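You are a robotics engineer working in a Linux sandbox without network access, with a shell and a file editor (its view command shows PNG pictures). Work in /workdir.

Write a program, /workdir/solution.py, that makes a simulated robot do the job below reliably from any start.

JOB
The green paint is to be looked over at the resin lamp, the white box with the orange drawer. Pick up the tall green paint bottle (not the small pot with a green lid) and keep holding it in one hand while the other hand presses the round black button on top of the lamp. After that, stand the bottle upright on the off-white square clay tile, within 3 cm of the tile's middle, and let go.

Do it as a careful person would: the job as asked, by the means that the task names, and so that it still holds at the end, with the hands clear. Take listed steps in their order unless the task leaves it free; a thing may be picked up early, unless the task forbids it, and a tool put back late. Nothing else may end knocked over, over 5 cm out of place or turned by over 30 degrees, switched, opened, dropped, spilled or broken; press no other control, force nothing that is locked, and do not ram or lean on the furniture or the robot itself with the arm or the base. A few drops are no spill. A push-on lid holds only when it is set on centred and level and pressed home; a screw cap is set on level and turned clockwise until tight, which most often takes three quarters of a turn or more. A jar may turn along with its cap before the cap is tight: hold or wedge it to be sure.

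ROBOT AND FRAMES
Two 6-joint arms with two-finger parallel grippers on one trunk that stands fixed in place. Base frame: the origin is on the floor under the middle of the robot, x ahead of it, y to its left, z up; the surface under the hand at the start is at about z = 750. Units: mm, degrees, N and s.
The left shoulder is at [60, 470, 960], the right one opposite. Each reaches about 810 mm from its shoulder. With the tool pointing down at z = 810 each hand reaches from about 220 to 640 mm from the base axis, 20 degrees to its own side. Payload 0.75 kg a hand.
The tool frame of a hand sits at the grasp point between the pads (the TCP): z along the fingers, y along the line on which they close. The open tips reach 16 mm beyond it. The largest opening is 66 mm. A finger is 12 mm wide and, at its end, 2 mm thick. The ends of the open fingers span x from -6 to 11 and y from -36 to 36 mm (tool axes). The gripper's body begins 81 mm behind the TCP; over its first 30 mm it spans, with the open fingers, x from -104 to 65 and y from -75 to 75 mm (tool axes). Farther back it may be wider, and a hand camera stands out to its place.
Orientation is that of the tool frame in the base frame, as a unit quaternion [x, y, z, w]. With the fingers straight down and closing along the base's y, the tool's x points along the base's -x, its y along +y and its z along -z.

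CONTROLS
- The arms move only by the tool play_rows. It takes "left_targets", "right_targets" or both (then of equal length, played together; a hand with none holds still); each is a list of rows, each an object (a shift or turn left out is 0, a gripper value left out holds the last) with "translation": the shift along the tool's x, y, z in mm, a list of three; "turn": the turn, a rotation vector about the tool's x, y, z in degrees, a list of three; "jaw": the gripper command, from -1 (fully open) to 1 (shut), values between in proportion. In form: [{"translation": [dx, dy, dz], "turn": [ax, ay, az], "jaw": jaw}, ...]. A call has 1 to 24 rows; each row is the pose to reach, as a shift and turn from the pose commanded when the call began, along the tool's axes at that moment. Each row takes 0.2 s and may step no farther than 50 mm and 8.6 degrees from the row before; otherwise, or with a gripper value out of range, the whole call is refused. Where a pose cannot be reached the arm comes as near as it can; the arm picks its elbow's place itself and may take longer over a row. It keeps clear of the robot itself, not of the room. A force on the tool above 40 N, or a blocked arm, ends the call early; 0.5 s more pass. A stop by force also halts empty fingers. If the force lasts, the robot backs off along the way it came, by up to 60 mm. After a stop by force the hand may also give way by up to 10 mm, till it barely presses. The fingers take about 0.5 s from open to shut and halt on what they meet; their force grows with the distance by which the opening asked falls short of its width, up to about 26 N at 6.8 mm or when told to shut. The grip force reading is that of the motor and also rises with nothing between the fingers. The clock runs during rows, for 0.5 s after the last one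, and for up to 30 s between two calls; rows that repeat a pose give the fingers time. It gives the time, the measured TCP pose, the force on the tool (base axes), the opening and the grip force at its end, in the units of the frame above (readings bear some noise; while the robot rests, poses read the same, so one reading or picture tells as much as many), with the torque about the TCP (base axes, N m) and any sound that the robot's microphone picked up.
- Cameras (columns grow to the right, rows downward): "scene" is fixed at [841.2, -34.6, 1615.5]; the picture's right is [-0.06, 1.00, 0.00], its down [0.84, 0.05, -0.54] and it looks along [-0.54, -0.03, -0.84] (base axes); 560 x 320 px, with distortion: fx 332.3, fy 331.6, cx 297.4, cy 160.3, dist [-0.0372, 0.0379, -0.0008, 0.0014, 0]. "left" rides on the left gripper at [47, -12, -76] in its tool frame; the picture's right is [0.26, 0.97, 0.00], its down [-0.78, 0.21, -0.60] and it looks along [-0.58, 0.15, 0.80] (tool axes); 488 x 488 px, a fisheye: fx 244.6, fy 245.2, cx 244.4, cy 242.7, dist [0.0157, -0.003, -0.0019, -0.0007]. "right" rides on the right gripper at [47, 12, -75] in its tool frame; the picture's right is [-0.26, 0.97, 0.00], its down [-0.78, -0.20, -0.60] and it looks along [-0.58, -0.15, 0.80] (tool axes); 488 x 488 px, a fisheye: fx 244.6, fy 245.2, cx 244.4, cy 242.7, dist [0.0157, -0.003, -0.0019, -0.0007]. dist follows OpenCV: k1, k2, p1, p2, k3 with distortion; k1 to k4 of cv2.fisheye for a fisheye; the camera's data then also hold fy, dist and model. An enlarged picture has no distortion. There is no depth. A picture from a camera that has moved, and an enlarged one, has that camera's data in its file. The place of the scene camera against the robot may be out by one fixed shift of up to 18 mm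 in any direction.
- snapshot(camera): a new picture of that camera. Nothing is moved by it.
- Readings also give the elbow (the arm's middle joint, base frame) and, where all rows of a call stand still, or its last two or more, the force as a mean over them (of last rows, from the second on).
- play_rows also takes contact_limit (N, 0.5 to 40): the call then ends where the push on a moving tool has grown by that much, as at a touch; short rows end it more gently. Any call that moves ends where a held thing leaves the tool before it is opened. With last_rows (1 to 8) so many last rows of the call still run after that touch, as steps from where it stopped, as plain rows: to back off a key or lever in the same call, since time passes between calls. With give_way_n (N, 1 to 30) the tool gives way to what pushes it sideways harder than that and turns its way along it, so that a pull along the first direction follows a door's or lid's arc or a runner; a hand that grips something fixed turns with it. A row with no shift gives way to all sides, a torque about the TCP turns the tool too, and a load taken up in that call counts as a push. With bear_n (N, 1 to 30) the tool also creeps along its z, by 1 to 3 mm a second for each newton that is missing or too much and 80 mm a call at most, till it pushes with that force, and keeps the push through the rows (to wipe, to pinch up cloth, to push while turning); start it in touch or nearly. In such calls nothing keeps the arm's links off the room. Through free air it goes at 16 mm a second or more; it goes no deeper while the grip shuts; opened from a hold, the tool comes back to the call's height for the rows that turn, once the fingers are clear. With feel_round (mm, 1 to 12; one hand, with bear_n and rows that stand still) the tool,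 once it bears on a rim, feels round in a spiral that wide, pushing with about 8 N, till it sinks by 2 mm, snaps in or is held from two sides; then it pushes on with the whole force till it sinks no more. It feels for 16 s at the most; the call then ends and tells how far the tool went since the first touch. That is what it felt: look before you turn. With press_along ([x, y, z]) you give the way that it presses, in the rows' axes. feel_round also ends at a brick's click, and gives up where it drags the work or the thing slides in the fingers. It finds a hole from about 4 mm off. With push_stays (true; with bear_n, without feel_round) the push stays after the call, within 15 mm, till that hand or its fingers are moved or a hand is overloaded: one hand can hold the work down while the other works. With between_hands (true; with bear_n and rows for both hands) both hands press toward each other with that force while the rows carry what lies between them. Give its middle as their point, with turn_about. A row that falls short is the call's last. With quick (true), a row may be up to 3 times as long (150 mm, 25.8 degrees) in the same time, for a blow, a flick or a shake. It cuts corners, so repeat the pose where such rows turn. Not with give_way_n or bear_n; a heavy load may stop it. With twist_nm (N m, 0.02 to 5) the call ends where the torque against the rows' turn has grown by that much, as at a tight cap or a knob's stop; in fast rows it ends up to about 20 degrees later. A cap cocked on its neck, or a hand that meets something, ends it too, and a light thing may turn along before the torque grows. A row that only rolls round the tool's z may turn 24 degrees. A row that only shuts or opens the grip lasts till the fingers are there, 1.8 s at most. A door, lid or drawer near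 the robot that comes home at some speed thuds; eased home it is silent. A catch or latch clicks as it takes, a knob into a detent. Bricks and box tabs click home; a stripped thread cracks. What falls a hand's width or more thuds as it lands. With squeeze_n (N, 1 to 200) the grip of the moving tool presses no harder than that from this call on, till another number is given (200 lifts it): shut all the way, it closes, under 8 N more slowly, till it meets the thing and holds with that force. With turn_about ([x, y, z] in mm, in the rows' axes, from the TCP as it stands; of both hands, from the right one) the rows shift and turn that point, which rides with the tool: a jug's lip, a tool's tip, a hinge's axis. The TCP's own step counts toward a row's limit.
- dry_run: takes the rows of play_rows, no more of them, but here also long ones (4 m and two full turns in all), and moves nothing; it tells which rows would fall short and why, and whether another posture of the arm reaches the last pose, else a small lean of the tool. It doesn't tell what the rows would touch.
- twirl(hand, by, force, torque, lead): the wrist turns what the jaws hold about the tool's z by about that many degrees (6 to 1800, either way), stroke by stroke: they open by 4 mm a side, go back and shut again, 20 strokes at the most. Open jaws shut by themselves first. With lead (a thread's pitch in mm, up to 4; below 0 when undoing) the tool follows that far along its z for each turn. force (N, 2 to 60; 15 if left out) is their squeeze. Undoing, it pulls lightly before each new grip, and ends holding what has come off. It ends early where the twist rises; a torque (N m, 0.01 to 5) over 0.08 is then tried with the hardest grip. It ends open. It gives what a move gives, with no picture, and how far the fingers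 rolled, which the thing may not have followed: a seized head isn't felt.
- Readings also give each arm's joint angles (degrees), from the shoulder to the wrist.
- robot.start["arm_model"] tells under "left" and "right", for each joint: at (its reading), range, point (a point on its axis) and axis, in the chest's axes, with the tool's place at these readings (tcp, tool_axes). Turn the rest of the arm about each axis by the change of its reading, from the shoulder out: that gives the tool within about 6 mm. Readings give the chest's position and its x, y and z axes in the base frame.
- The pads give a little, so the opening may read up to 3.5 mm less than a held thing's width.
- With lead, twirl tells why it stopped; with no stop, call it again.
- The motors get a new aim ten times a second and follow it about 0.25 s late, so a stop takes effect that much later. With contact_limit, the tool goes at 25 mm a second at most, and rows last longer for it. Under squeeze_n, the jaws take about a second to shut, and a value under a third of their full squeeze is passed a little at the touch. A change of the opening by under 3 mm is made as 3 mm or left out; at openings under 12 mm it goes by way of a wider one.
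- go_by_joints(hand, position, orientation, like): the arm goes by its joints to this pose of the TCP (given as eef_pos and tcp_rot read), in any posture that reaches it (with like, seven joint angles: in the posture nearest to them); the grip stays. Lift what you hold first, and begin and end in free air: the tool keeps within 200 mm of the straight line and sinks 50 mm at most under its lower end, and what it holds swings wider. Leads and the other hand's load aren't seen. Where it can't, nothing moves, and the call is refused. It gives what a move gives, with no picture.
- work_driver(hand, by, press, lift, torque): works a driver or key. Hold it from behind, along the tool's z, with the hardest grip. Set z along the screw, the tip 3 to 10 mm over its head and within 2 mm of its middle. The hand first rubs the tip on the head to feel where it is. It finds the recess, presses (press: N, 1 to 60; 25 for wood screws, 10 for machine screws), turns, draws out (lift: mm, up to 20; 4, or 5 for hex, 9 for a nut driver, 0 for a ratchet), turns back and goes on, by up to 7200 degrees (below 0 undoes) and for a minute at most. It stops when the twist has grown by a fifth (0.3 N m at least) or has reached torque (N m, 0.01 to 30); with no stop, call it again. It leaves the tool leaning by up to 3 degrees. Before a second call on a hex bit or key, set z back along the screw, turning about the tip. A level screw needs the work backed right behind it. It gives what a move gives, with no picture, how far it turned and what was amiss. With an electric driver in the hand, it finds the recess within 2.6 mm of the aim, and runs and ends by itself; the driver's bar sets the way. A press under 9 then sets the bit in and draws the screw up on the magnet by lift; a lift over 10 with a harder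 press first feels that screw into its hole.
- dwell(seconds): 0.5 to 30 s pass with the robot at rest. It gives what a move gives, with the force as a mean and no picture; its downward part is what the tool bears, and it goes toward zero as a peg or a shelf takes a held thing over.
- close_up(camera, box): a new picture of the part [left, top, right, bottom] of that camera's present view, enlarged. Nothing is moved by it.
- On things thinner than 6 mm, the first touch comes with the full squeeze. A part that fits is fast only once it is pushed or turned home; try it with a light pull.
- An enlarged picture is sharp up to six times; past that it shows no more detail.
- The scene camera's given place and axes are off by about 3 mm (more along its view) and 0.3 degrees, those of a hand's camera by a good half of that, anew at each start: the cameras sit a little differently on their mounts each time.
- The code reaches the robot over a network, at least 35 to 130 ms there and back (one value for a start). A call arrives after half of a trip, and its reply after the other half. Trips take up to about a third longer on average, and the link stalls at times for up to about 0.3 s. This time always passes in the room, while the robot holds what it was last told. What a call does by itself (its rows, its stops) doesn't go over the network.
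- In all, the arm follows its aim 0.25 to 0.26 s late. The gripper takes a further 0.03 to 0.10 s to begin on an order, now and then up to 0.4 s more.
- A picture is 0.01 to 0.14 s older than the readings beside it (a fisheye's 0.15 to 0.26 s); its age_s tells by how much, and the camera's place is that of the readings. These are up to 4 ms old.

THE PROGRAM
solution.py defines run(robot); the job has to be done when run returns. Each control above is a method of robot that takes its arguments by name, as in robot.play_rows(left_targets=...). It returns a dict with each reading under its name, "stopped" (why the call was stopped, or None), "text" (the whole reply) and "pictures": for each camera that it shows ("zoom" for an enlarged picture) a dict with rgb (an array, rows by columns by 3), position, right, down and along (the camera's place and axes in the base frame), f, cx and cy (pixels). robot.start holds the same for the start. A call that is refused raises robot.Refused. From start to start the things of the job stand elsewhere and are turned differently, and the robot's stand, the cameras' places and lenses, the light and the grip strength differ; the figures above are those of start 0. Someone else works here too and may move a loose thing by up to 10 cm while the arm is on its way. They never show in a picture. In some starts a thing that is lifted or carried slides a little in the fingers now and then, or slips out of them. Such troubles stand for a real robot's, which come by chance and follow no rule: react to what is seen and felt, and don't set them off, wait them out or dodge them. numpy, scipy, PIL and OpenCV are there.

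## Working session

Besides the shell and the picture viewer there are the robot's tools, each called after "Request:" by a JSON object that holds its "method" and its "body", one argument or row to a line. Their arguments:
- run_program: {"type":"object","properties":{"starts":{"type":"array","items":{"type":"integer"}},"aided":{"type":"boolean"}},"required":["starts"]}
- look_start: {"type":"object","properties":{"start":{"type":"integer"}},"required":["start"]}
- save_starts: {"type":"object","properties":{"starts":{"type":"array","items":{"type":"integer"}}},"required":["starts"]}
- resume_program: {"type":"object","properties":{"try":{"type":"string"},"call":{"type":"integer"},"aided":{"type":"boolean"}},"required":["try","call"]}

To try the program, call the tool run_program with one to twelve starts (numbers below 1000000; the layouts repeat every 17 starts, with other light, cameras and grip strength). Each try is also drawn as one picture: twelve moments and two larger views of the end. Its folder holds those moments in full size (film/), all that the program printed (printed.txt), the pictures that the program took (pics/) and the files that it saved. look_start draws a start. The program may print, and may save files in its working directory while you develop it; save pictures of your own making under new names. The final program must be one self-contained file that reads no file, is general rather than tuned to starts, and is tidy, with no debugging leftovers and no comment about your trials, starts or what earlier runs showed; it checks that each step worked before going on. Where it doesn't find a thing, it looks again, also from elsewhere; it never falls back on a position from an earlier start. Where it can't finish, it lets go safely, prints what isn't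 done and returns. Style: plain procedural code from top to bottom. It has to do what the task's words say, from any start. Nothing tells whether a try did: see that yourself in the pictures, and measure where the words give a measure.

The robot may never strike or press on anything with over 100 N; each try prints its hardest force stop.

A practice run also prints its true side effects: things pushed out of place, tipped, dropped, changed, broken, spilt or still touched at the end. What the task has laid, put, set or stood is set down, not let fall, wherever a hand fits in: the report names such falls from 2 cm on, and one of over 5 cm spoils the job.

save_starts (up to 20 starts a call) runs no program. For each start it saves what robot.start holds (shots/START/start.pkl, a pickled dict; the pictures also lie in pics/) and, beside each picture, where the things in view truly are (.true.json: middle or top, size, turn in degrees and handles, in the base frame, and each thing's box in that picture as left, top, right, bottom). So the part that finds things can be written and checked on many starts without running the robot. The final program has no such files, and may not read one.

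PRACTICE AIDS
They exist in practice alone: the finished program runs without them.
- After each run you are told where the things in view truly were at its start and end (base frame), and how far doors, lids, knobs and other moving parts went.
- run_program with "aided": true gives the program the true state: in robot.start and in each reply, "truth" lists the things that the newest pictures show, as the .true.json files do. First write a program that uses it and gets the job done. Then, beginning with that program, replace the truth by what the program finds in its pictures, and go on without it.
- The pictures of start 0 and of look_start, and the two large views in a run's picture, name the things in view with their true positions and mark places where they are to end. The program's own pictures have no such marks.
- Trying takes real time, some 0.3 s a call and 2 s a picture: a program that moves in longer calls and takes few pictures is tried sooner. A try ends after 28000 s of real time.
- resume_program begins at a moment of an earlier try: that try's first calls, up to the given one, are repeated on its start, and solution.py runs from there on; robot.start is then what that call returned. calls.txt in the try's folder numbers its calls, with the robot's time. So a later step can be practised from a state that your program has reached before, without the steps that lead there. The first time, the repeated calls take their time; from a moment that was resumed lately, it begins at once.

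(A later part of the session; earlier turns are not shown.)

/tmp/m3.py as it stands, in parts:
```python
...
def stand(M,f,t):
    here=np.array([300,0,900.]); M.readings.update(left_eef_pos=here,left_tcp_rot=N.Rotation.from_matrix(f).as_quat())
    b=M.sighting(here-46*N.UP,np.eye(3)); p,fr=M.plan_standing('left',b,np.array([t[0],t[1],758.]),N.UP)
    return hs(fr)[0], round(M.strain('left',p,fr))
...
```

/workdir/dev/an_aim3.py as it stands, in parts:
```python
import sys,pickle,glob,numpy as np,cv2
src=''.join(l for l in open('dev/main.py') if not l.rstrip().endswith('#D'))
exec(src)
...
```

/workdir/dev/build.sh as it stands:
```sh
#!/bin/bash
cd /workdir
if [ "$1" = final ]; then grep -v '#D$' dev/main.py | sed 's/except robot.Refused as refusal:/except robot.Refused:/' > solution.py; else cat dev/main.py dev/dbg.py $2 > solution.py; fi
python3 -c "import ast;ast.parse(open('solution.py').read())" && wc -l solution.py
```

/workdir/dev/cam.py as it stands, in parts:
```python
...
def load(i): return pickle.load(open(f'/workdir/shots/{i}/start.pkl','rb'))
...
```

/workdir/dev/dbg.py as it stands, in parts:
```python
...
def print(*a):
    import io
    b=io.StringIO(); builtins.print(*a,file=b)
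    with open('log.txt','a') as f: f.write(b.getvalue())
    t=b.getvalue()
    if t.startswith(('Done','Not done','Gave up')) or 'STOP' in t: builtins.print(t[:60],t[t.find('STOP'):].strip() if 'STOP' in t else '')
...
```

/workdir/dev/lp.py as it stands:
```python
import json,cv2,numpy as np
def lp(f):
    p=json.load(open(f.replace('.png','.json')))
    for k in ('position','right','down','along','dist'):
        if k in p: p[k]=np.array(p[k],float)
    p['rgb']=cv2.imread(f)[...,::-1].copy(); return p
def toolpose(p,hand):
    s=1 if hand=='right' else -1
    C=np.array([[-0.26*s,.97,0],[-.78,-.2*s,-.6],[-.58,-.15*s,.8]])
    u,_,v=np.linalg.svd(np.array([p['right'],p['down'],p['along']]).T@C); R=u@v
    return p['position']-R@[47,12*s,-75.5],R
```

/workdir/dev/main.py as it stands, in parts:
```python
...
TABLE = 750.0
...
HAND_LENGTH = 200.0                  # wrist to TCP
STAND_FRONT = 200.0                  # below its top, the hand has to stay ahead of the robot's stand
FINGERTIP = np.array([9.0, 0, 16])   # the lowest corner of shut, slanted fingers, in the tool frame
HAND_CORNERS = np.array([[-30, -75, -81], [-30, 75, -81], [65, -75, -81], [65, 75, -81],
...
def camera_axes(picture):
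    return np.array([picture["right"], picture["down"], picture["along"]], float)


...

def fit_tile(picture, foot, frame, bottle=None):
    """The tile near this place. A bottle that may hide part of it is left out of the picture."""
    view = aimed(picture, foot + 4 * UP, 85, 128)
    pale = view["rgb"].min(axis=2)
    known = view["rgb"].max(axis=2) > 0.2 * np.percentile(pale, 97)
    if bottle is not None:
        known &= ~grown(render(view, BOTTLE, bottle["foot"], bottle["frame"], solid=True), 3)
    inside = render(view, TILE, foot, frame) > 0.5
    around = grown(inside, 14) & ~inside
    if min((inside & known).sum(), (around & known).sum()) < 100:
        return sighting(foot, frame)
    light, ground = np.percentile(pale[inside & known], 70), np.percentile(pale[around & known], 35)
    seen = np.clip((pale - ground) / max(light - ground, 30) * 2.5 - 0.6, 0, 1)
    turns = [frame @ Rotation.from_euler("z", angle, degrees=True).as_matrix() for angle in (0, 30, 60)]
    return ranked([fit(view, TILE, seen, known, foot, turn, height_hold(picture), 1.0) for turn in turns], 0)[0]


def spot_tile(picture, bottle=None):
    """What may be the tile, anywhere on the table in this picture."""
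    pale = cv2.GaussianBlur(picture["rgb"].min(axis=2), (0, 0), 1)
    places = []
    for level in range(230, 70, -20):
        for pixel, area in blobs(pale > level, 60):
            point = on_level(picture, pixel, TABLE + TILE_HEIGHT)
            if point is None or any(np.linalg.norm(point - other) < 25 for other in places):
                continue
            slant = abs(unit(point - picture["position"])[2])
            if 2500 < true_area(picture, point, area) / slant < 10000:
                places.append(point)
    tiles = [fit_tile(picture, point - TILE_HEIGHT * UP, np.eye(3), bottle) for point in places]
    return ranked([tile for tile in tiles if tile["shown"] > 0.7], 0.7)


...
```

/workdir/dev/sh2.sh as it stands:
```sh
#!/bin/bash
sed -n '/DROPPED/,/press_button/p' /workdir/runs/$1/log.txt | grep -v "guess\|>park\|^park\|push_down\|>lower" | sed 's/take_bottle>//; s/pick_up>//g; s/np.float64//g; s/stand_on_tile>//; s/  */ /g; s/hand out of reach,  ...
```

```bash
cd /workdir && export OMP_NUM_THREADS=1 && cp dev/main.py dev/main_036.py && python3 - <<'EOF'
p='dev/main.py'; s=open(p).read()
def rep(a,b,n=1):
    global s
    assert s.count(a)==n,(s.count(a),a)
    s=s.replace(a,b)
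rep('''def fit_tile(picture, foot, frame, bottle=None):
    """The tile near this place. A bottle that may hide part of it is left out of the picture."""
''','''def in_shade(view):
    """The pixels that show the table under the edge of the robot's stand."""
    rows, columns = (np.indices(view["rgb"].shape[:2]) - view["cx"]) / view["f"]
    rays = np.dstack([columns, rows, np.ones_like(rows)]) @ camera_axes(view)
    lengths = (TABLE - view["position"][2]) / np.minimum(rays[..., 2], -1e-3)
    return view["position"][0] + lengths * rays[..., 0] < STAND_FRONT - 22


def fit_tile(picture, foot, frame, bottle=None):
    """The tile near this place. The stand's shade and a bottle that may hide part of it are left out."""
''')
rep('''    known = view["rgb"].max(axis=2) > 0.2 * np.percentile(pale, 97)
''','''    known = (view["rgb"].max(axis=2) > 0.2 * np.percentile(pale, 97)) & ~in_shade(view)
''')
rep('''            if 2500 < true_area''','''            if 2500 < true_area''')
rep('''if tile["shown"] > 0.7], 0.7)''','''if tile["shown"] > 0.55], 0.7)''')
open(p,'w').write(s)
EOF
cat > /tmp/m6.py <<'EOF'
import sys, json, glob; sys.path.insert(0,'/workdir/dev')
import numpy as np, main as N, main_036 as O
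from lp import lp
from multiprocessing import Pool
np.set_printoptions(precision=0,suppress=True)
def show(ts): return ' '.join('%s %.2f/%.2f'%(t['foot'][:2],t['score'],t['shown']) for t in ts[:3])
for f in ['089_scene','136_right','157_left']:
    P=lp(f'/workdir/runs/036_start107/pics/{f}.png'); print(f,'old',show(O.spot_tile(P)),'|| new',show(N.spot_tile(P)))
P=lp('/workdir/runs/036_start107/pics/090_zoom.png'); t=N.fit_tile(P,np.array([188,-42,750.]),np.eye(3)); print('zoom',show([t]),np.degrees(t['frame'][:2,2]))
def one(st):
    P=lp(f'/workdir/shots/{st}/pics/000_scene.png')
    J=json.load(open(f'/workdir/shots/{st}/pics/000_scene.true.json'))['things']
    c=[t['centre'] for t in J if t['name']=='dry clay tile']
    if not c: return st,None
    out=[]
    for M in (O,N):
        ts=M.spot_tile(P); d=[np.linalg.norm(t['foot'][:2]-c[0][:2]) for t in ts]
        out.append((max([t['score'] for t,e in zip(ts,d) if e<28],default=0),max([t['score'] for t,e in zip(ts,d) if e>=28],default=0),min(d,default=99)))
    return st,out
with Pool(4) as p: R=p.map(one,sorted(int(s.split('/')[-1]) for s in glob.glob('/workdir/shots/*')))
A=np.array([o for _,o in R if o]); np.set_printoptions(precision=2)
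print(len(A),'true min',A[:,:,0].min(0),'false max',A[:,:,1].max(0),'err',A[:,:,2].mean(0))
for st,o in R:
    if o and np.abs(np.subtract(*o))[:2].max()>0.01: print(st,np.array(o).ravel())
EOF
python3 /tmp/m6.py
```

```text
089_scene old [186. -43.] 0.81/1.00 [463. -18.] 0.73/1.00 [ 556. -361.] 0.71/1.00 || new [463. -18.] 0.73/1.00 [ 556. -361.] 0.71/1.00
136_right old [757. 178.] 0.82/1.00 [194. -53.] 0.80/1.00 [490. -16.] 0.79/1.00 || new [191. -65.] 0.96/0.74 [757. 178.] 0.82/1.00 [490. -16.] 0.79/1.00
157_left old [184. -53.] 0.95/0.77 [497. 422.] 0.88/1.00 [519. -54.] 0.80/1.00 || new [184. -52.] 0.98/0.61 [497. 422.] 0.88/1.00 [519. -54.] 0.80/1.00
zoom [178. -43.] 0.97/0.43 [ 0. -0.]
37 true min [0. 0.] false max [0.97 0.97] err [15.78 15.85]
31 [ 0.97  0.73 14.37  0.97  0.79 14.37]
```

```bash
cd /workdir && export OMP_NUM_THREADS=1 && cat > /tmp/m7.py <<'EOF'
import sys, json, glob; sys.path.insert(0,'/workdir/dev')
import numpy as np, main as N
from lp import lp
np.set_printoptions(precision=0,suppress=True)
def show(ts): return ' '.join('%s %.2f/%.2f'%(t['foot'][:2],t['score'],t['shown']) for t in ts[:1])
for edge in (160,165,170,175):
    N.STAND_FRONT=edge+22
    o=[]
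    for f in ['089_scene','136_right','157_left']:
        o.append(show(N.spot_tile(lp(f'/workdir/runs/036_start107/pics/{f}.png'))))
    P=lp('/workdir/runs/036_start107/pics/090_zoom.png'); o.append(show([N.fit_tile(P,np.array([186,-42,750.]),np.eye(3))]))
    print(edge,*o,sep=' | ')
N.STAND_FRONT=200
for st in range(37):
    P=lp(f'/workdir/shots/{st}/pics/000_scene.png')
    c=[t['centre'] for t in json.load(open(f'/workdir/shots/{st}/pics/000_scene.true.json'))['things'] if t['name']=='dry clay tile']
    ts=N.spot_tile(P)
    if not ts or ts[0]['score']<0.9 or np.linalg.norm(ts[0]['foot'][:2]-c[0][:2])>26: print(st,c,show(ts))
EOF
python3 /tmp/m7.py
```

```text
160 | [179. -44.] 0.95/0.73 | [757. 178.] 0.82/1.00 | [184. -53.] 0.95/0.77 | [178. -44.] 0.94/0.70
165 | [178. -44.] 0.96/0.64 | [192. -62.] 0.84/0.92 | [184. -53.] 0.95/0.77 | [178. -44.] 0.96/0.64
170 | [178. -44.] 0.96/0.56 | [191. -64.] 0.89/0.85 | [184. -53.] 0.97/0.74 | [178. -44.] 0.96/0.56
175 | [463. -18.] 0.73/1.00 | [191. -65.] 0.95/0.78 | [184. -52.] 0.98/0.66 | [178. -43.] 0.97/0.48
27 [[350.0, -9.0, 754.0]] [334.  19.] 0.97/1.00
30 [[241.0, 25.0, 754.0]] [221.  49.] 0.97/0.97
34 [[395.0, 61.0, 754.0]] [399.  89.] 0.82/1.00
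```

```bash
cd /workdir && python3 - <<'EOF'
p='dev/main.py'; s=open(p).read()
def rep(a,b,n=1):
    global s
    assert s.count(a)==n,(s.count(a),a)
    s=s.replace(a,b)
rep('< STAND_FRONT - 22','< STAND_EDGE')
rep('''STAND_FRONT = 200.0                  # below its top, the hand has to stay ahead of the robot's stand
''','''STAND_EDGE = 170.0                   # the robot's stand juts out over the table up to this x
STAND_FRONT = STAND_EDGE + 30        # below the stand's top, the hand has to stay ahead of this
''')
rep('if tile["shown"] > 0.55]','if tile["shown"] > 0.5]')
open(p,'w').write(s)
EOF
dev/build.sh dbg
```

```text
936 solution.py
```

Request:
{"method": "resume_program", "body": {
  "try": "034_start107",
  "call": 73
}}

```text
start 107: the program ran to its end; ended at 648 s after 510 calls; force stops 0; side effects: none; picture: runs/038_start107/film.png
truly, at the start (base frame, mm): acrylic paint bottle middle [366.0, 28.0, 799.0], turned 67.0 degrees; resin lamp button middle [635.0, -80.0, 843.0], slid to -0.0 (shut 0.0, open 2.0); dry clay tile middle [266.0, -49.0, 754.0], turned -144.0 degrees; lid middle [366.0, 28.0, 846.0], turned 67.0 degrees; clay disc middle [460.0, 190.0, 754.0], turned -90.0 degrees; clay disc middle [461.0, 120.0, 754.0], turned -90.0 degrees; rinsing cup middle [525.0, 72.0, 788.0], turned -90.0 degrees; yellow clay ball middle [566.0, 150.0, 763.0]; green paint pot lid middle [649.0, 169.0, 779.0], turned -90.0 degrees; red paint pot lid middle [638.0, 292.0, 779.0], turned -90.0 degrees; green paint pot middle [649.0, 169.0, 765.0], turned -90.0 degrees; red paint pot middle [638.0, 292.0, 765.0], turned -90.0 degrees; resin pot lid middle [672.0, 109.0, 779.0], turned -90.0 degrees; blue paint pot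 lid middle [678.0, 238.0, 779.0], turned -90.0 degrees; resin pot middle [672.0, 109.0, 765.0], turned -90.0 degrees; blue paint pot middle [678.0, 238.0, 765.0], turned -90.0 degrees
truly, at the end (base frame, mm): acrylic paint bottle middle [203.0, -57.0, 807.0], turned 138.0 degrees; resin lamp button middle [635.0, -80.0, 843.0], slid to -0.0 (shut 0.0, open 2.0); dry clay tile middle [191.0, -52.0, 754.0], turned -136.0 degrees; lid middle [203.0, -57.0, 854.0], turned 138.0 degrees; clay roller crank middle [566.0, -393.0, 874.0], turned to 0.0 degrees (shut 0.0, open 360.0); clay disc middle [461.0, 120.0, 754.0], turned -90.0 degrees; rinsing cup middle [525.0, 72.0, 788.0], turned -90.0 degrees; pink polymer clay slab middle [460.0, -170.0, 754.0], turned -84.0 degrees; back roller middle [594.0, -345.0, 855.0], turned to 0.0 degrees (shut 0.0, open 360.0); clay disc middle [460.0, 190.0, 754.0], turned -90.0 degrees; yellow clay ball middle [566.0, 150.0, 763.0]; sponge middle [585.0, -165.0, 766.0]; resin lamp drawer middle [633.0, -30.0, 774.0], slid to 0.0 (shut 0.0, open 100.0); resin lamp middle [670.0, -30.0, 795.0], turned -90.0 degrees
truly, parts that move: resin lamp button slides from 0 (shut) to 2 (open) mm: -0 at the start, -0 to 1.5 on the way, -0 at the end; clay roller crank turns from 0 (shut) to 360 (open) degrees: 0 at the start, 0 to 0 on the way, 0 at the end; back roller turns from 0 (shut) to 360 (open) degrees: 0 at the start, 0 to 0 on the way, 0 at the end; resin lamp drawer slides from 0 (shut) to 100 (open) mm: 0 at the start, 0 to 0 on the way, 0 at the end; pink booklet cover turns from 0 (shut) to 178 (open) degrees: -0 at the start, -0 to -0 on the way, -0 at the end
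Not done: standing the bottle on the tile
```

```bash
cd /workdir && sed -n '/click off/,$p' runs/038_start107/log.txt | grep -v ">park\|^park\|push_down\|>lower\|close_in\|^    bottle\|set_jaw" | sed 's/take_bottle>//; s/pick_up>//g; s/np.float64//g; s/stand_on_tile>//; s/  */ /g; s/hand out of reach, approached as far as the arm can//; s/\(\.[0-9][0-9]\)[0-9]*/\1/g; s/F \[[^]]*\] w [0-9.]* //' | cut -c1-140 | sed -n 3,50p; grep -c "^take" runs/038_start107/log.txt; grep "end \|stands_on" runs/038_start107/log.txt | cut -c1-90 | tail -14
```

```text
rise>move>nudge r 180.3 [628.7 -83.3 969.2] lag [-1.3 0.5 33.2] J [34 39 62 0 26 0] 
 guess spot_tile [177.1 -43.6 750. ] axis [0.5 0.4] 0.97 0.55 
 close-up [177.2 -43.6 750. ] axis [1.1 0.8] 0.96 0.55 
 held [335.4 81.4 813.2] axis [ 1.6 -3.6] 0.88 0.99 tool [42.5 -1.7 28.9]
view_tile>travel>move l 190.8 [226. 55.2 866.8] lag [ 0.5 -2.5 5.1] J [ 46 42 86 57 89 -134] 
 held [219.6 56.8 816.9] axis [ 1.3 -1.4] 0.88 0.91 tool [42.7 -4.5 26.2]
 tile [190. -54.9 746.9] axis [-2. 0.9] 0.91 0.83 tool [ 77. 86.8 119.7]
bring_down>move l 194.8 [208. -49.4 845.5] lag [ 1.2 -5.3 7.4] J [ 54 52 69 64 80 -123] 
 held [203. -48. 795.2] axis [-0.2 -1.8] 0.88 0.91 tool [43.4 -4.7 25.6]
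 tile [187.9 -60.3 738.7] axis [-2.2 1.3] 0.89 0.72 tool [85.6 -2.3 67.9]
bring_down>nudge l 196.8 [207. -60.2 814. ] lag [ 1.3 -5.2 8.4] J [ 55 57 66 66 79 -125] 
 held [200.2 -62.8 764. ] axis [1.4 2. ] 0.88 0.98 tool [42. -3.1 27.9]
 tile [187.2 -54.8 739.5] axis [-4.1 1.3] 0.88 0.85 tool [ 60.4 -17.4 44.9]
 held [199.2 -59.2 754.1] axis [1.9 3.5] 0.88 0.98 tool [41.6 -2.8 28.2]
 tile [187.7 -54.8 736. ] axis [-9.7 -1.7] 0.87 0.8 tool [ 54.3 -13.2 42.6]
stands_on [13.1 7.2 16. ] 12.8
 guess spot_tile [463.1 -17.3 750.1] axis [-14.4 1.1] 0.73 1.0 
 close-up [465. -15.7 750.2] axis [-20.4 1.6] 0.68 1.0 
 guess spot_tile [ 555.8 -362.1 750.3] axis [ 9.4 12. ] 0.72 1.0 
 close-up [ 555.3 -364.5 750.6] axis [12.2 18.1] 0.74 1.0 
 held [199. -59.8 754. ] axis [2.1 3.8] 0.88 0.98 tool [41.5 -2.4 28.6]
lift_clear>move l 209.1 [204.5 -50. 840.4] lag [ 2. -5.3 29.3] J [ 55 53 69 66 80 -123] 
lift_clear>move>nudge l 210.9 [206.6 -54.9 867. ] lag [ 1.9 -5.7 31.9] J [ 55 50 69 66 81 -122] 
view_tile>travel>move l 213.8 [220.6 68.6 916.5] lag [ 1.8 0.3 19.5] J [ 45 34 89 55 91 -127] 
 held [216.9 74.6 866.7] axis [-0.9 -5.9] 0.87 0.88 tool [43.9 -5.1 24.1]
 tile [193.1 -60.1 747.6] axis [-1.8 1. ] 0.91 0.85 tool [110.6 113.8 143.7]
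bring_down>move l 218.6 [210.5 -56.2 845.8] lag [ 1.1 -4.2 8. ] J [ 54 54 67 66 81 -123] 
 held [204.3 -56.4 795.8] axis [1.1 0.2] 0.88 0.92 tool [43. -4.5 26. ]
 tile [183.6 -64.9 735.2] axis [-2.1 1.1] 0.87 0.64 tool [88.5 -9.1 71.5]
bring_down>nudge l 220.8 [204.3 -66. 815.1] lag [-0.4 -2.7 4.2] J [ 56 55 70 69 74 -126] 
 held [198.2 -68.7 765. ] axis [0.4 1.6] 0.88 0.98 tool [42.1 -3.4 27.7]
 tile [188.8 -55.2 739.5] axis [-3.7 0.5] 0.89 0.81 tool [ 64.2 -21. 38.9]
 held [202.3 -60.4 753.8] axis [1.2 3.5] 0.89 0.99 tool [41.7 -2.7 28.2]
 tile [189.9 -54.5 735.7] axis [-10.8 -2.4] 0.88 0.81 tool [ 54.4 -15.5 42. ]
stands_on [-15. -6.8 15.7] 13.4
 guess spot_tile [463.2 -17.6 750.1] axis [-14.4 1.1] 0.72 1.0 
 close-up [465.1 -16.1 750.2] axis [-20.4 1.6] 0.69 1.0 
 guess spot_tile [ 555.8 -362.8 750.2] axis [ 9.5 11.7] 0.72 1.0 
 close-up [ 555.2 -364.5 750.4] axis [11.9 18.3] 0.75 1.0 
 held [202.6 -60.3 753.9] axis [1.2 3.7] 0.88 0.98 tool [41.8 -2.6 27.9]
lift_clear>move l 232.9 [207.4 -51.3 841.9] lag [ 1.4 -4.6 27.8] J [ 54 50 74 67 76 -123] 
lift_clear>move>nudge l 234.7 [207.7 -54.7 866.1] lag [ 2.5 -5.8 31.5] J [ 54 48 74 68 77 -123] 
view_tile>travel>move l 237.2 [215.2 46.2 913.6] lag [ 0.7 -0.6 21.7] J [ 48 36 85 56 90 -124] 
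travel>move>nudge l 238.4 [215.2 46.3 934.8] lag [ 1.3 -1.3 22.2] J [ 48 33 85 56 91 -124] 
 held [210.3 49.8 884.7] axis [-0.7 -3.4] 0.88 0.91 tool [42.8 -4.7 26.3]
 tile None
 guess spot_tile [178.2 -44.5 750. ] axis [0.5 0.2] 0.96 0.56 
 close-up [178.6 -44.2 750. ] axis [1. 0.7] 0.96 0.57 
29
stands_on [  8.9 -11.9  16.2] 5.9
    end bottle [201.8 -63.5 757. ] axis [-0.5  2.5] 0.86 1.0 
    end tile [186.7 -60.3 737.6] axis [-0.1 -1.1] 0.85 0.45 
stands_on [ 10.4 -11.3  19.5] 3.7
stands_on [-9.1 10.6 16.2] 6.6
    end bottle [200.7 -63.8 755.1] axis [-1.5  2.6] 0.86 1.0 
    end tile [184.4 -62.2 733. ] axis [-0.7 -1.7] 0.85 0.52 
stands_on [ 10.2 -11.7  15.7] 4.4
    end bottle [201.2 -63.7 756.3] axis [-0.5  2.3] 0.86 1.0 
    end tile [185.9 -61.2 736.2] axis [ 0.3 -1.6] 0.83 0.45 
stands_on [11.   9.8 14.3] 3.9
    end bottle [203.4 -63.9 756.4] axis [-1.2  2.8] 0.87 0.99 
    end tile [187.7 -61.8 738.4] axis [-0.2 -0.8] 0.88 0.5 
stands_on [ 11.4 -11.2  17.9] 3.7
```

```bash
cd /workdir && ls && ls dev && wc -l dev/main.py && cat dev/build.sh && sed -n 1,330p dev/main.py
```

```text
dev
pics
runs
shots
solution.py
start0
an_aim.py
an_aim2.py
an_aim3.py
build.sh
cam.py
dbg.py
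final_021.py
final_025.py
lp.py
main.py
main_031.py
main_034.py
main_036.py
p1_vision.py
sh2.sh
sheet.py
show.sh
t_hand.py
test_scene.py
vis.py
x2.py
x3.py
x_aim.py
x_cont.py
x_drop.py
x_dry.py
x_grip.py
x_high.py
x_lamp.py
x_moved.py
x_press.py
x_refused.py
x_text.py
xh.py
907 dev/main.py
#!/bin/bash
cd /workdir
if [ "$1" = final ]; then grep -v '#D$' dev/main.py | sed 's/except robot.Refused as refusal:/except robot.Refused:/' > solution.py; else cat dev/main.py dev/dbg.py $2 > solution.py; fi
python3 -c "import ast;ast.parse(open('solution.py').read())" && wc -l solution.py
"""Hold the green paint bottle, press the lamp's button, stand the bottle on the tile.

The scene camera tells roughly where things are. The hand cameras then guide the fingers:
a solid model of each thing is fitted to the picture, which gives its place against the hand.
Lengths are in mm, angles in degrees, and places are in the base frame as the readings give it.
"""
import cv2
import numpy as np
from scipy.spatial.transform import Rotation

UP = np.array([0.0, 0.0, 1.0])
TABLE = 750.0
TILE_HEIGHT = 8.0
LAMP_HEIGHT = 90.0
BUTTON_HEIGHT = 4.2
BOTTLE_RADIUS = 17.0

# A model is a cross-section and a stack of (height, half width, paint of the part above).
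ANGLES = np.linspace(0, 2 * np.pi, 32, endpoint=False)
ROUND = np.column_stack([np.cos(ANGLES), np.sin(ANGLES)])
SQUARE = ROUND / np.sum(ROUND ** 12, axis=1, keepdims=True) ** (1 / 12)
BOTTLE = (ROUND, [(0, 15.5, 1), (2.5, 16.8, 1), (18.5, 16.8, 0), (58, 16.8, 1), (73, 16.8, 1),
                  (79, 14.3, 1), (84.5, 11, 0), (90, 12, 0), (101, 12, 0)])
TILE = (SQUARE, [(1, 37, 1), (5, 37.5, 1), (TILE_HEIGHT, 35, 1)])
BUTTON = (ROUND, [(0, 10.8, 1), (BUTTON_HEIGHT, 10.8, 1)])

SIDE = {"left": 1, "right": -1}
SHOULDER = {"left": np.array([60.0, 470, 960]), "right": np.array([60.0, -470, 960])}
ARM_LENGTH = 606.0                   # shoulder to wrist, stretched
HAND_LENGTH = 200.0                  # wrist to TCP
STAND_EDGE = 170.0                   # the robot's stand juts out over the table up to this x
STAND_FRONT = STAND_EDGE + 30        # below the stand's top, the hand has to stay ahead of this
FINGERTIP = np.array([9.0, 0, 16])   # the lowest corner of shut, slanted fingers, in the tool frame
HAND_CORNERS = np.array([[-30, -75, -81], [-30, 75, -81], [65, -75, -81], [65, 75, -81],
                         [-104, 0, -111], [0, -36, 16], [0, 36, 16]])
GRASP_HEIGHT = 46.0                  # on the bottle, from its foot
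NECK_HEIGHT = 88.0
LIFT = 70.0

readings = {}    # the robot's latest readings
aims = {}        # each hand's commanded pose, which the soft joints trail


# ---------------------------------------------------------------- cameras

def unit(vector):
    return np.asarray(vector, float) / np.linalg.norm(vector)


def frame_about(axis):
    """A frame whose z is this axis, turned as little as possible from the base frame."""
    return Rotation.align_vectors([axis], [UP])[0].as_matrix()


def camera_axes(picture):
    return np.array([picture["right"], picture["down"], picture["along"]], float)


def lens(picture):
    matrix = np.array([[picture["f"], 0, picture["cx"]],
                       [0, picture.get("fy", picture["f"]), picture["cy"]], [0, 0, 1.0]])
    return matrix, np.array(picture.get("dist", np.zeros(5)), float)


def project(picture, points):
    """Pixels of these points; those behind the camera land far outside the picture."""
    local = (np.reshape(points, (-1, 3)) - picture["position"]) @ camera_axes(picture).T
    flat = np.clip(local[:, :2] / np.maximum(local[:, 2:], 1e-3), -20, 20)
    matrix, dist = lens(picture)
    if picture.get("model") == "fisheye":
        return cv2.fisheye.distortPoints(flat[:, None], matrix, dist)[:, 0]
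    if dist.any():
        flat = np.column_stack([flat, np.ones(len(flat))])
        return cv2.projectPoints(flat, np.zeros(3), np.zeros(3), matrix, dist)[0][:, 0]
    return flat * np.diag(matrix)[:2] + matrix[:2, 2]


def on_level(picture, pixel, height):
    """Where the ray of this pixel meets a level plane, or None if not within the arms' range."""
    undistort = cv2.fisheye.undistortPoints if picture.get("model") == "fisheye" else cv2.undistortPoints
    flat = undistort(np.array([[pixel]], float), *lens(picture))[0, 0]
    ray = np.append(flat, 1.0) @ camera_axes(picture)
    length = (height - picture["position"][2]) / ray[2]
    point = picture["position"] + length * ray
    return point if length > 0 and 100 < point[0] < 900 and abs(point[1]) < 800 else None


def aimed(picture, point, radius, size):
    """A small undistorted picture of what lies within this radius of the point."""
    along = unit(point - picture["position"])
    right = unit(np.cross(picture["down"], along))
    down = np.cross(along, right)
    focal = size / 2 * np.linalg.norm(point - picture["position"]) / radius
    middle = (size - 1) / 2
    grid = (np.indices((size, size)).reshape(2, -1).T - middle) / focal
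    pixels = project(picture, picture["position"] + along + grid @ np.array([down, right]))
    rgb = cv2.remap(picture["rgb"], pixels.reshape(size, size, 2).astype(np.float32), None, cv2.INTER_LINEAR)
    return {"position": picture["position"], "right": right, "down": down, "along": along,
            "f": focal, "cx": middle, "cy": middle, "rgb": rgb.astype(np.float32)}


# ---------------------------------------------------------------- fitting models to pictures

def render(view, model, foot, frame, solid=False):
    """The painted parts of the model (or all of it) as the view would show them, from 0 to 1."""
    section, stack = model
    rings = np.array([foot + height * frame[:, 2] + width * section @ frame[:, :2].T
                      for height, width, _ in stack])
    pixels = project(view, rings).reshape(len(stack), -1, 2)
    size = len(view["rgb"])
    canvas = np.zeros((4 * size, 4 * size), np.uint8)
    eye = (view["position"] - foot) @ frame[:, 2]
    for k in sorted(range(len(stack) - 1), key=lambda k: -max(stack[k][0] - eye, eye - stack[k + 1][0])):
        hull = cv2.convexHull(np.round((pixels[k:k + 2].reshape(-1, 2) * 4 + 1.5) * 16).astype(np.int32))
        cv2.fillConvexPoly(canvas, hull, 255 * int(solid or stack[k][2]), shift=4)
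    return cv2.resize(canvas, (size, size), interpolation=cv2.INTER_AREA).astype(np.float32) / 255


def grown(mask, pixels):
    return cv2.distanceTransform((mask < 0.5).astype(np.uint8), cv2.DIST_L2, 3) <= pixels


def overlap(drawn, seen, known):
    """How well the drawn and the seen agree on the known pixels, from 0 to 1."""
    if (drawn * known).sum() < 0.3 * drawn.sum():
        return 0.0
    return float((np.minimum(drawn, seen) * known).sum() / ((np.maximum(drawn, seen) * known).sum() + 1e-6))


def sighting(foot, frame, score=0.0, shown=0.0):
    """A thing's place and turn, how well it fits the picture, and how much of it is in view."""
    return {"foot": foot, "frame": frame, "score": score, "shown": shown}


def fit(view, model, seen, known, foot, frame, hold_height, hold_tilt):
    """Shift and turn the model till it looks as seen. The holds keep its height and its tilt."""
    half = model[1][-1][0] / 2
    middle = foot + half * frame[:, 2]
    step = np.linalg.norm(middle - view["position"]) / view["f"] * 0.6
    holds = np.diag([0.02, 0.02, hold_height, hold_tilt, hold_tilt, 0.02]) ** 2

    def placed(x):
        turned = frame @ Rotation.from_rotvec(x[3:] / 50).as_matrix()
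        return middle + x[:3] - half * turned[:, 2], turned

    def misfit(x):
        return cv2.GaussianBlur((render(view, model, *placed(x)) - seen) * near, (0, 0), blur).ravel() * blur ** 0.5

    x = np.zeros(6)
    for blur in (6, 6, 4, 4, 2.5, 2.5, 1.5, 1.5, 1.5):
        near = known * grown(render(view, model, *placed(x), solid=True), 4 * blur)
        slopes = np.array([misfit(x + step * e) - misfit(x - step * e) for e in np.eye(6)]) / (2 * step)
        change = np.linalg.solve(slopes @ slopes.T + holds + 0.01 * np.eye(6), slopes @ misfit(x) + holds @ x)
        x -= change / max(1.0, np.linalg.norm(change) / 15)
    foot, frame = placed(x)
    drawn = render(view, model, foot, frame)
    return sighting(foot, frame, overlap(drawn, seen, near), (drawn * known).sum() / (drawn.sum() + 1e-6))


def blobs(mask, least):
    """Middles and areas of the connected parts of a mask, the largest first."""
    _, _, stats, middles = cv2.connectedComponentsWithStats(mask.astype(np.uint8))
    found = [(middle, stat[4]) for middle, stat in zip(middles[1:], stats[1:]) if stat[4] >= least]
    return sorted(found, key=lambda blob: -blob[1])


def true_area(picture, point, area):
    """The area in square mm, across the view, of so many pixels at this point."""
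    return area * (np.linalg.norm(point - picture["position"]) / picture["f"]) ** 2


def ranked(sightings, least):
    return sorted((s for s in sightings if s["score"] >= least), key=lambda s: -s["score"])


def height_hold(picture):
    """From afar a thing's size says little of its distance, so its height is taken as known."""
    return 5.0 if picture["position"][2] > TABLE + 500 else 0.05


# ---------------------------------------------------------------- the bottle

def greenness(rgb):
    red, green, blue = np.moveaxis(rgb.astype(np.float32), 2, 0)
    return np.clip(((green - np.maximum(red, blue)) / (green + 20) - 0.04) / 0.16, 0, 1)


def bottle_view(picture, middle, radius, size):
    """A view, its green, and where it is not hidden by the robot's dark parts."""
    view = aimed(picture, middle, radius, size)
    seen = greenness(view["rgb"])
    brightest = view["rgb"].max(axis=2)
    grey = brightest - view["rgb"].min(axis=2) < 0.3 * brightest + 4
    hidden = grey & (brightest < 0.4 * np.percentile(brightest, 97)) & (seen < 0.5)
    return view, seen, ~grown(cv2.morphologyEx(hidden.astype(np.uint8), cv2.MORPH_OPEN, np.ones((3, 3))), 1)


def fit_bottle(picture, foot, frame):
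    view, seen, known = bottle_view(picture, foot + 45 * frame[:, 2], 80, 128)
    hold = height_hold(picture)
    bottle = fit(view, BOTTLE, seen, known, foot, frame, hold, max(0.1, hold / 3))
    pose = bottle["foot"], bottle["frame"]
    white = (render(view, BOTTLE, *pose, solid=True) - render(view, BOTTLE, *pose) > 0.9) & known
    colours = view["rgb"][white]
    if len(colours) < 30 or np.percentile(colours.min(axis=1) / (colours.max(axis=1) + 1), 85) < 0.6:
        bottle["score"] = 0.0
    return bottle


def spot_bottle(picture):
    """What may be the bottle, standing or lying, anywhere on the table in this picture."""
    lying = [frame_about([np.cos(angle), np.sin(angle), 0]) for angle in ANGLES[::2]]
    sightings = []
    for pixel, area in blobs(greenness(picture["rgb"]) > 0.5, 15)[:12]:
        high = on_level(picture, pixel, TABLE + 68)
        low = on_level(picture, pixel, TABLE + BOTTLE_RADIUS)
        if high is None or low is None or not 150 < true_area(picture, high, area) < 2500:
            continue
        sightings.append(fit_bottle(picture, high - 68 * UP, np.eye(3)))
        view, seen, known = bottle_view(picture, low, 90, 64)
        frame = max(lying, key=lambda f: overlap(render(view, BOTTLE, low - 70 * f[:, 2], f), seen, known))
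        sightings.append(fit_bottle(picture, low - 70 * frame[:, 2], frame))
    return ranked(sightings, 0.45)


# ---------------------------------------------------------------- the tile

def in_shade(view):
    """The pixels that show the table under the edge of the robot's stand."""
    rows, columns = (np.indices(view["rgb"].shape[:2]) - view["cx"]) / view["f"]
    rays = np.dstack([columns, rows, np.ones_like(rows)]) @ camera_axes(view)
    lengths = (TABLE - view["position"][2]) / np.minimum(rays[..., 2], -1e-3)
    return view["position"][0] + lengths * rays[..., 0] < STAND_EDGE


def fit_tile(picture, foot, frame, bottle=None):
    """The tile near this place. The stand's shade and a bottle that may hide part of it are left out."""
    view = aimed(picture, foot + 4 * UP, 85, 128)
    pale = view["rgb"].min(axis=2)
    known = (view["rgb"].max(axis=2) > 0.2 * np.percentile(pale, 97)) & ~in_shade(view)
    if bottle is not None:
        known &= ~grown(render(view, BOTTLE, bottle["foot"], bottle["frame"], solid=True), 3)
    inside = render(view, TILE, foot, frame) > 0.5
    around = grown(inside, 14) & ~inside
    if min((inside & known).sum(), (around & known).sum()) < 100:
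        return sighting(foot, frame)
    light, ground = np.percentile(pale[inside & known], 70), np.percentile(pale[around & known], 35)
    seen = np.clip((pale - ground) / max(light - ground, 30) * 2.5 - 0.6, 0, 1)
    turns = [frame @ Rotation.from_euler("z", angle, degrees=True).as_matrix() for angle in (0, 30, 60)]
    return ranked([fit(view, TILE, seen, known, foot, turn, height_hold(picture), 1.0) for turn in turns], 0)[0]


def spot_tile(picture, bottle=None):
    """What may be the tile, anywhere on the table in this picture."""
    pale = cv2.GaussianBlur(picture["rgb"].min(axis=2), (0, 0), 1)
    places = []
    for level in range(230, 70, -20):
        for pixel, area in blobs(pale > level, 60):
            point = on_level(picture, pixel, TABLE + TILE_HEIGHT)
            if point is None or any(np.linalg.norm(point - other) < 25 for other in places):
                continue
            slant = abs(unit(point - picture["position"])[2])
            if 2500 < true_area(picture, point, area) / slant < 10000:
                places.append(point)
    tiles = [fit_tile(picture, point - TILE_HEIGHT * UP, np.eye(3), bottle) for point in places]
    return ranked([tile for tile in tiles if tile["shown"] > 0.5], 0.7)


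def follow_tile(picture, tile, bottle):
    """The tile seen anew; as it was if its place is out of view; None if it has left that place."""
    seen = fit_tile(picture, tile["foot"], tile["frame"], bottle)
    dbg_see("tile", seen, "left")  #D
    if seen["shown"] < 0.35:
        return tile
    return seen if seen["score"] > 0.8 and np.linalg.norm(seen["foot"] - tile["foot"]) < 18 else None


# ---------------------------------------------------------------- the button

def fit_button(picture, foot, frame):
    """The black disc near this place; it counts only if it has plain white all round it."""
    view = aimed(picture, foot, 36, 96)
    light = view["rgb"].max(axis=2)
    white = np.percentile(light, 65)
    sightings = [sighting(foot, frame)]
    for level in (0.4, 0.55, 0.7):
        dark = cv2.morphologyEx((light < level * white).astype(np.uint8), cv2.MORPH_CLOSE, np.ones((3, 3)))
        outlines = cv2.findContours(dark, cv2.RETR_EXTERNAL, cv2.CHAIN_APPROX_NONE)[0]
        hulls = [cv2.convexHull(outline) for outline in outlines if 0 < outline.min() and outline.max() < 95]
        if not hulls:
            continue
        seen = cv2.fillConvexPoly(np.zeros_like(light), max(hulls, key=cv2.contourArea), 1.0)
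        around = view["rgb"][grown(seen, 12) & ~grown(seen, 5)]
        if seen.sum() < 100 or np.percentile(around.min(axis=1), 15) < max(0.55 * white, 70):
            continue
        tint = np.median(view["rgb"][seen > 0], axis=0) / np.median(around, axis=0)
        dbg_tint(tint)  #D
        if np.ptp(tint) < 0.25:
            sightings.append(fit(view, BUTTON, seen, np.ones_like(seen), foot, frame, height_hold(picture), 1.0))
    return ranked(sightings, 0)[0]


def spot_button(picture):
    """What may be the button, anywhere at the lamp's height in this picture."""
    light = picture["rgb"].min(axis=2)
    places = []
    for level in (200, 160, 120, 80):
        for pixel, area in blobs(light < level, 15):
            point = on_level(picture, pixel, TABLE + LAMP_HEIGHT + BUTTON_HEIGHT / 2)
            if point is None or any(np.linalg.norm(point - other) < 8 for other in places):
                continue
            if 130 < true_area(picture, point, area) < 1200:
                places.append(point)
    return ranked([fit_button(picture, point - BUTTON_HEIGHT / 2 * UP, np.eye(3)) for point in places], 0.45)


# ---------------------------------------------------------------- moving

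def pose(hand):
    return np.array(readings[hand + "_eef_pos"]), Rotation.from_quat(readings[hand + "_tcp_rot"]).as_matrix()


def angle_between(first, second):
    return np.degrees(np.arccos(np.clip(unit(first) @ unit(second), -1, 1)))


def turn_between(first, second):
    return Rotation.from_matrix(first.T @ second).as_rotvec(degrees=True)
```

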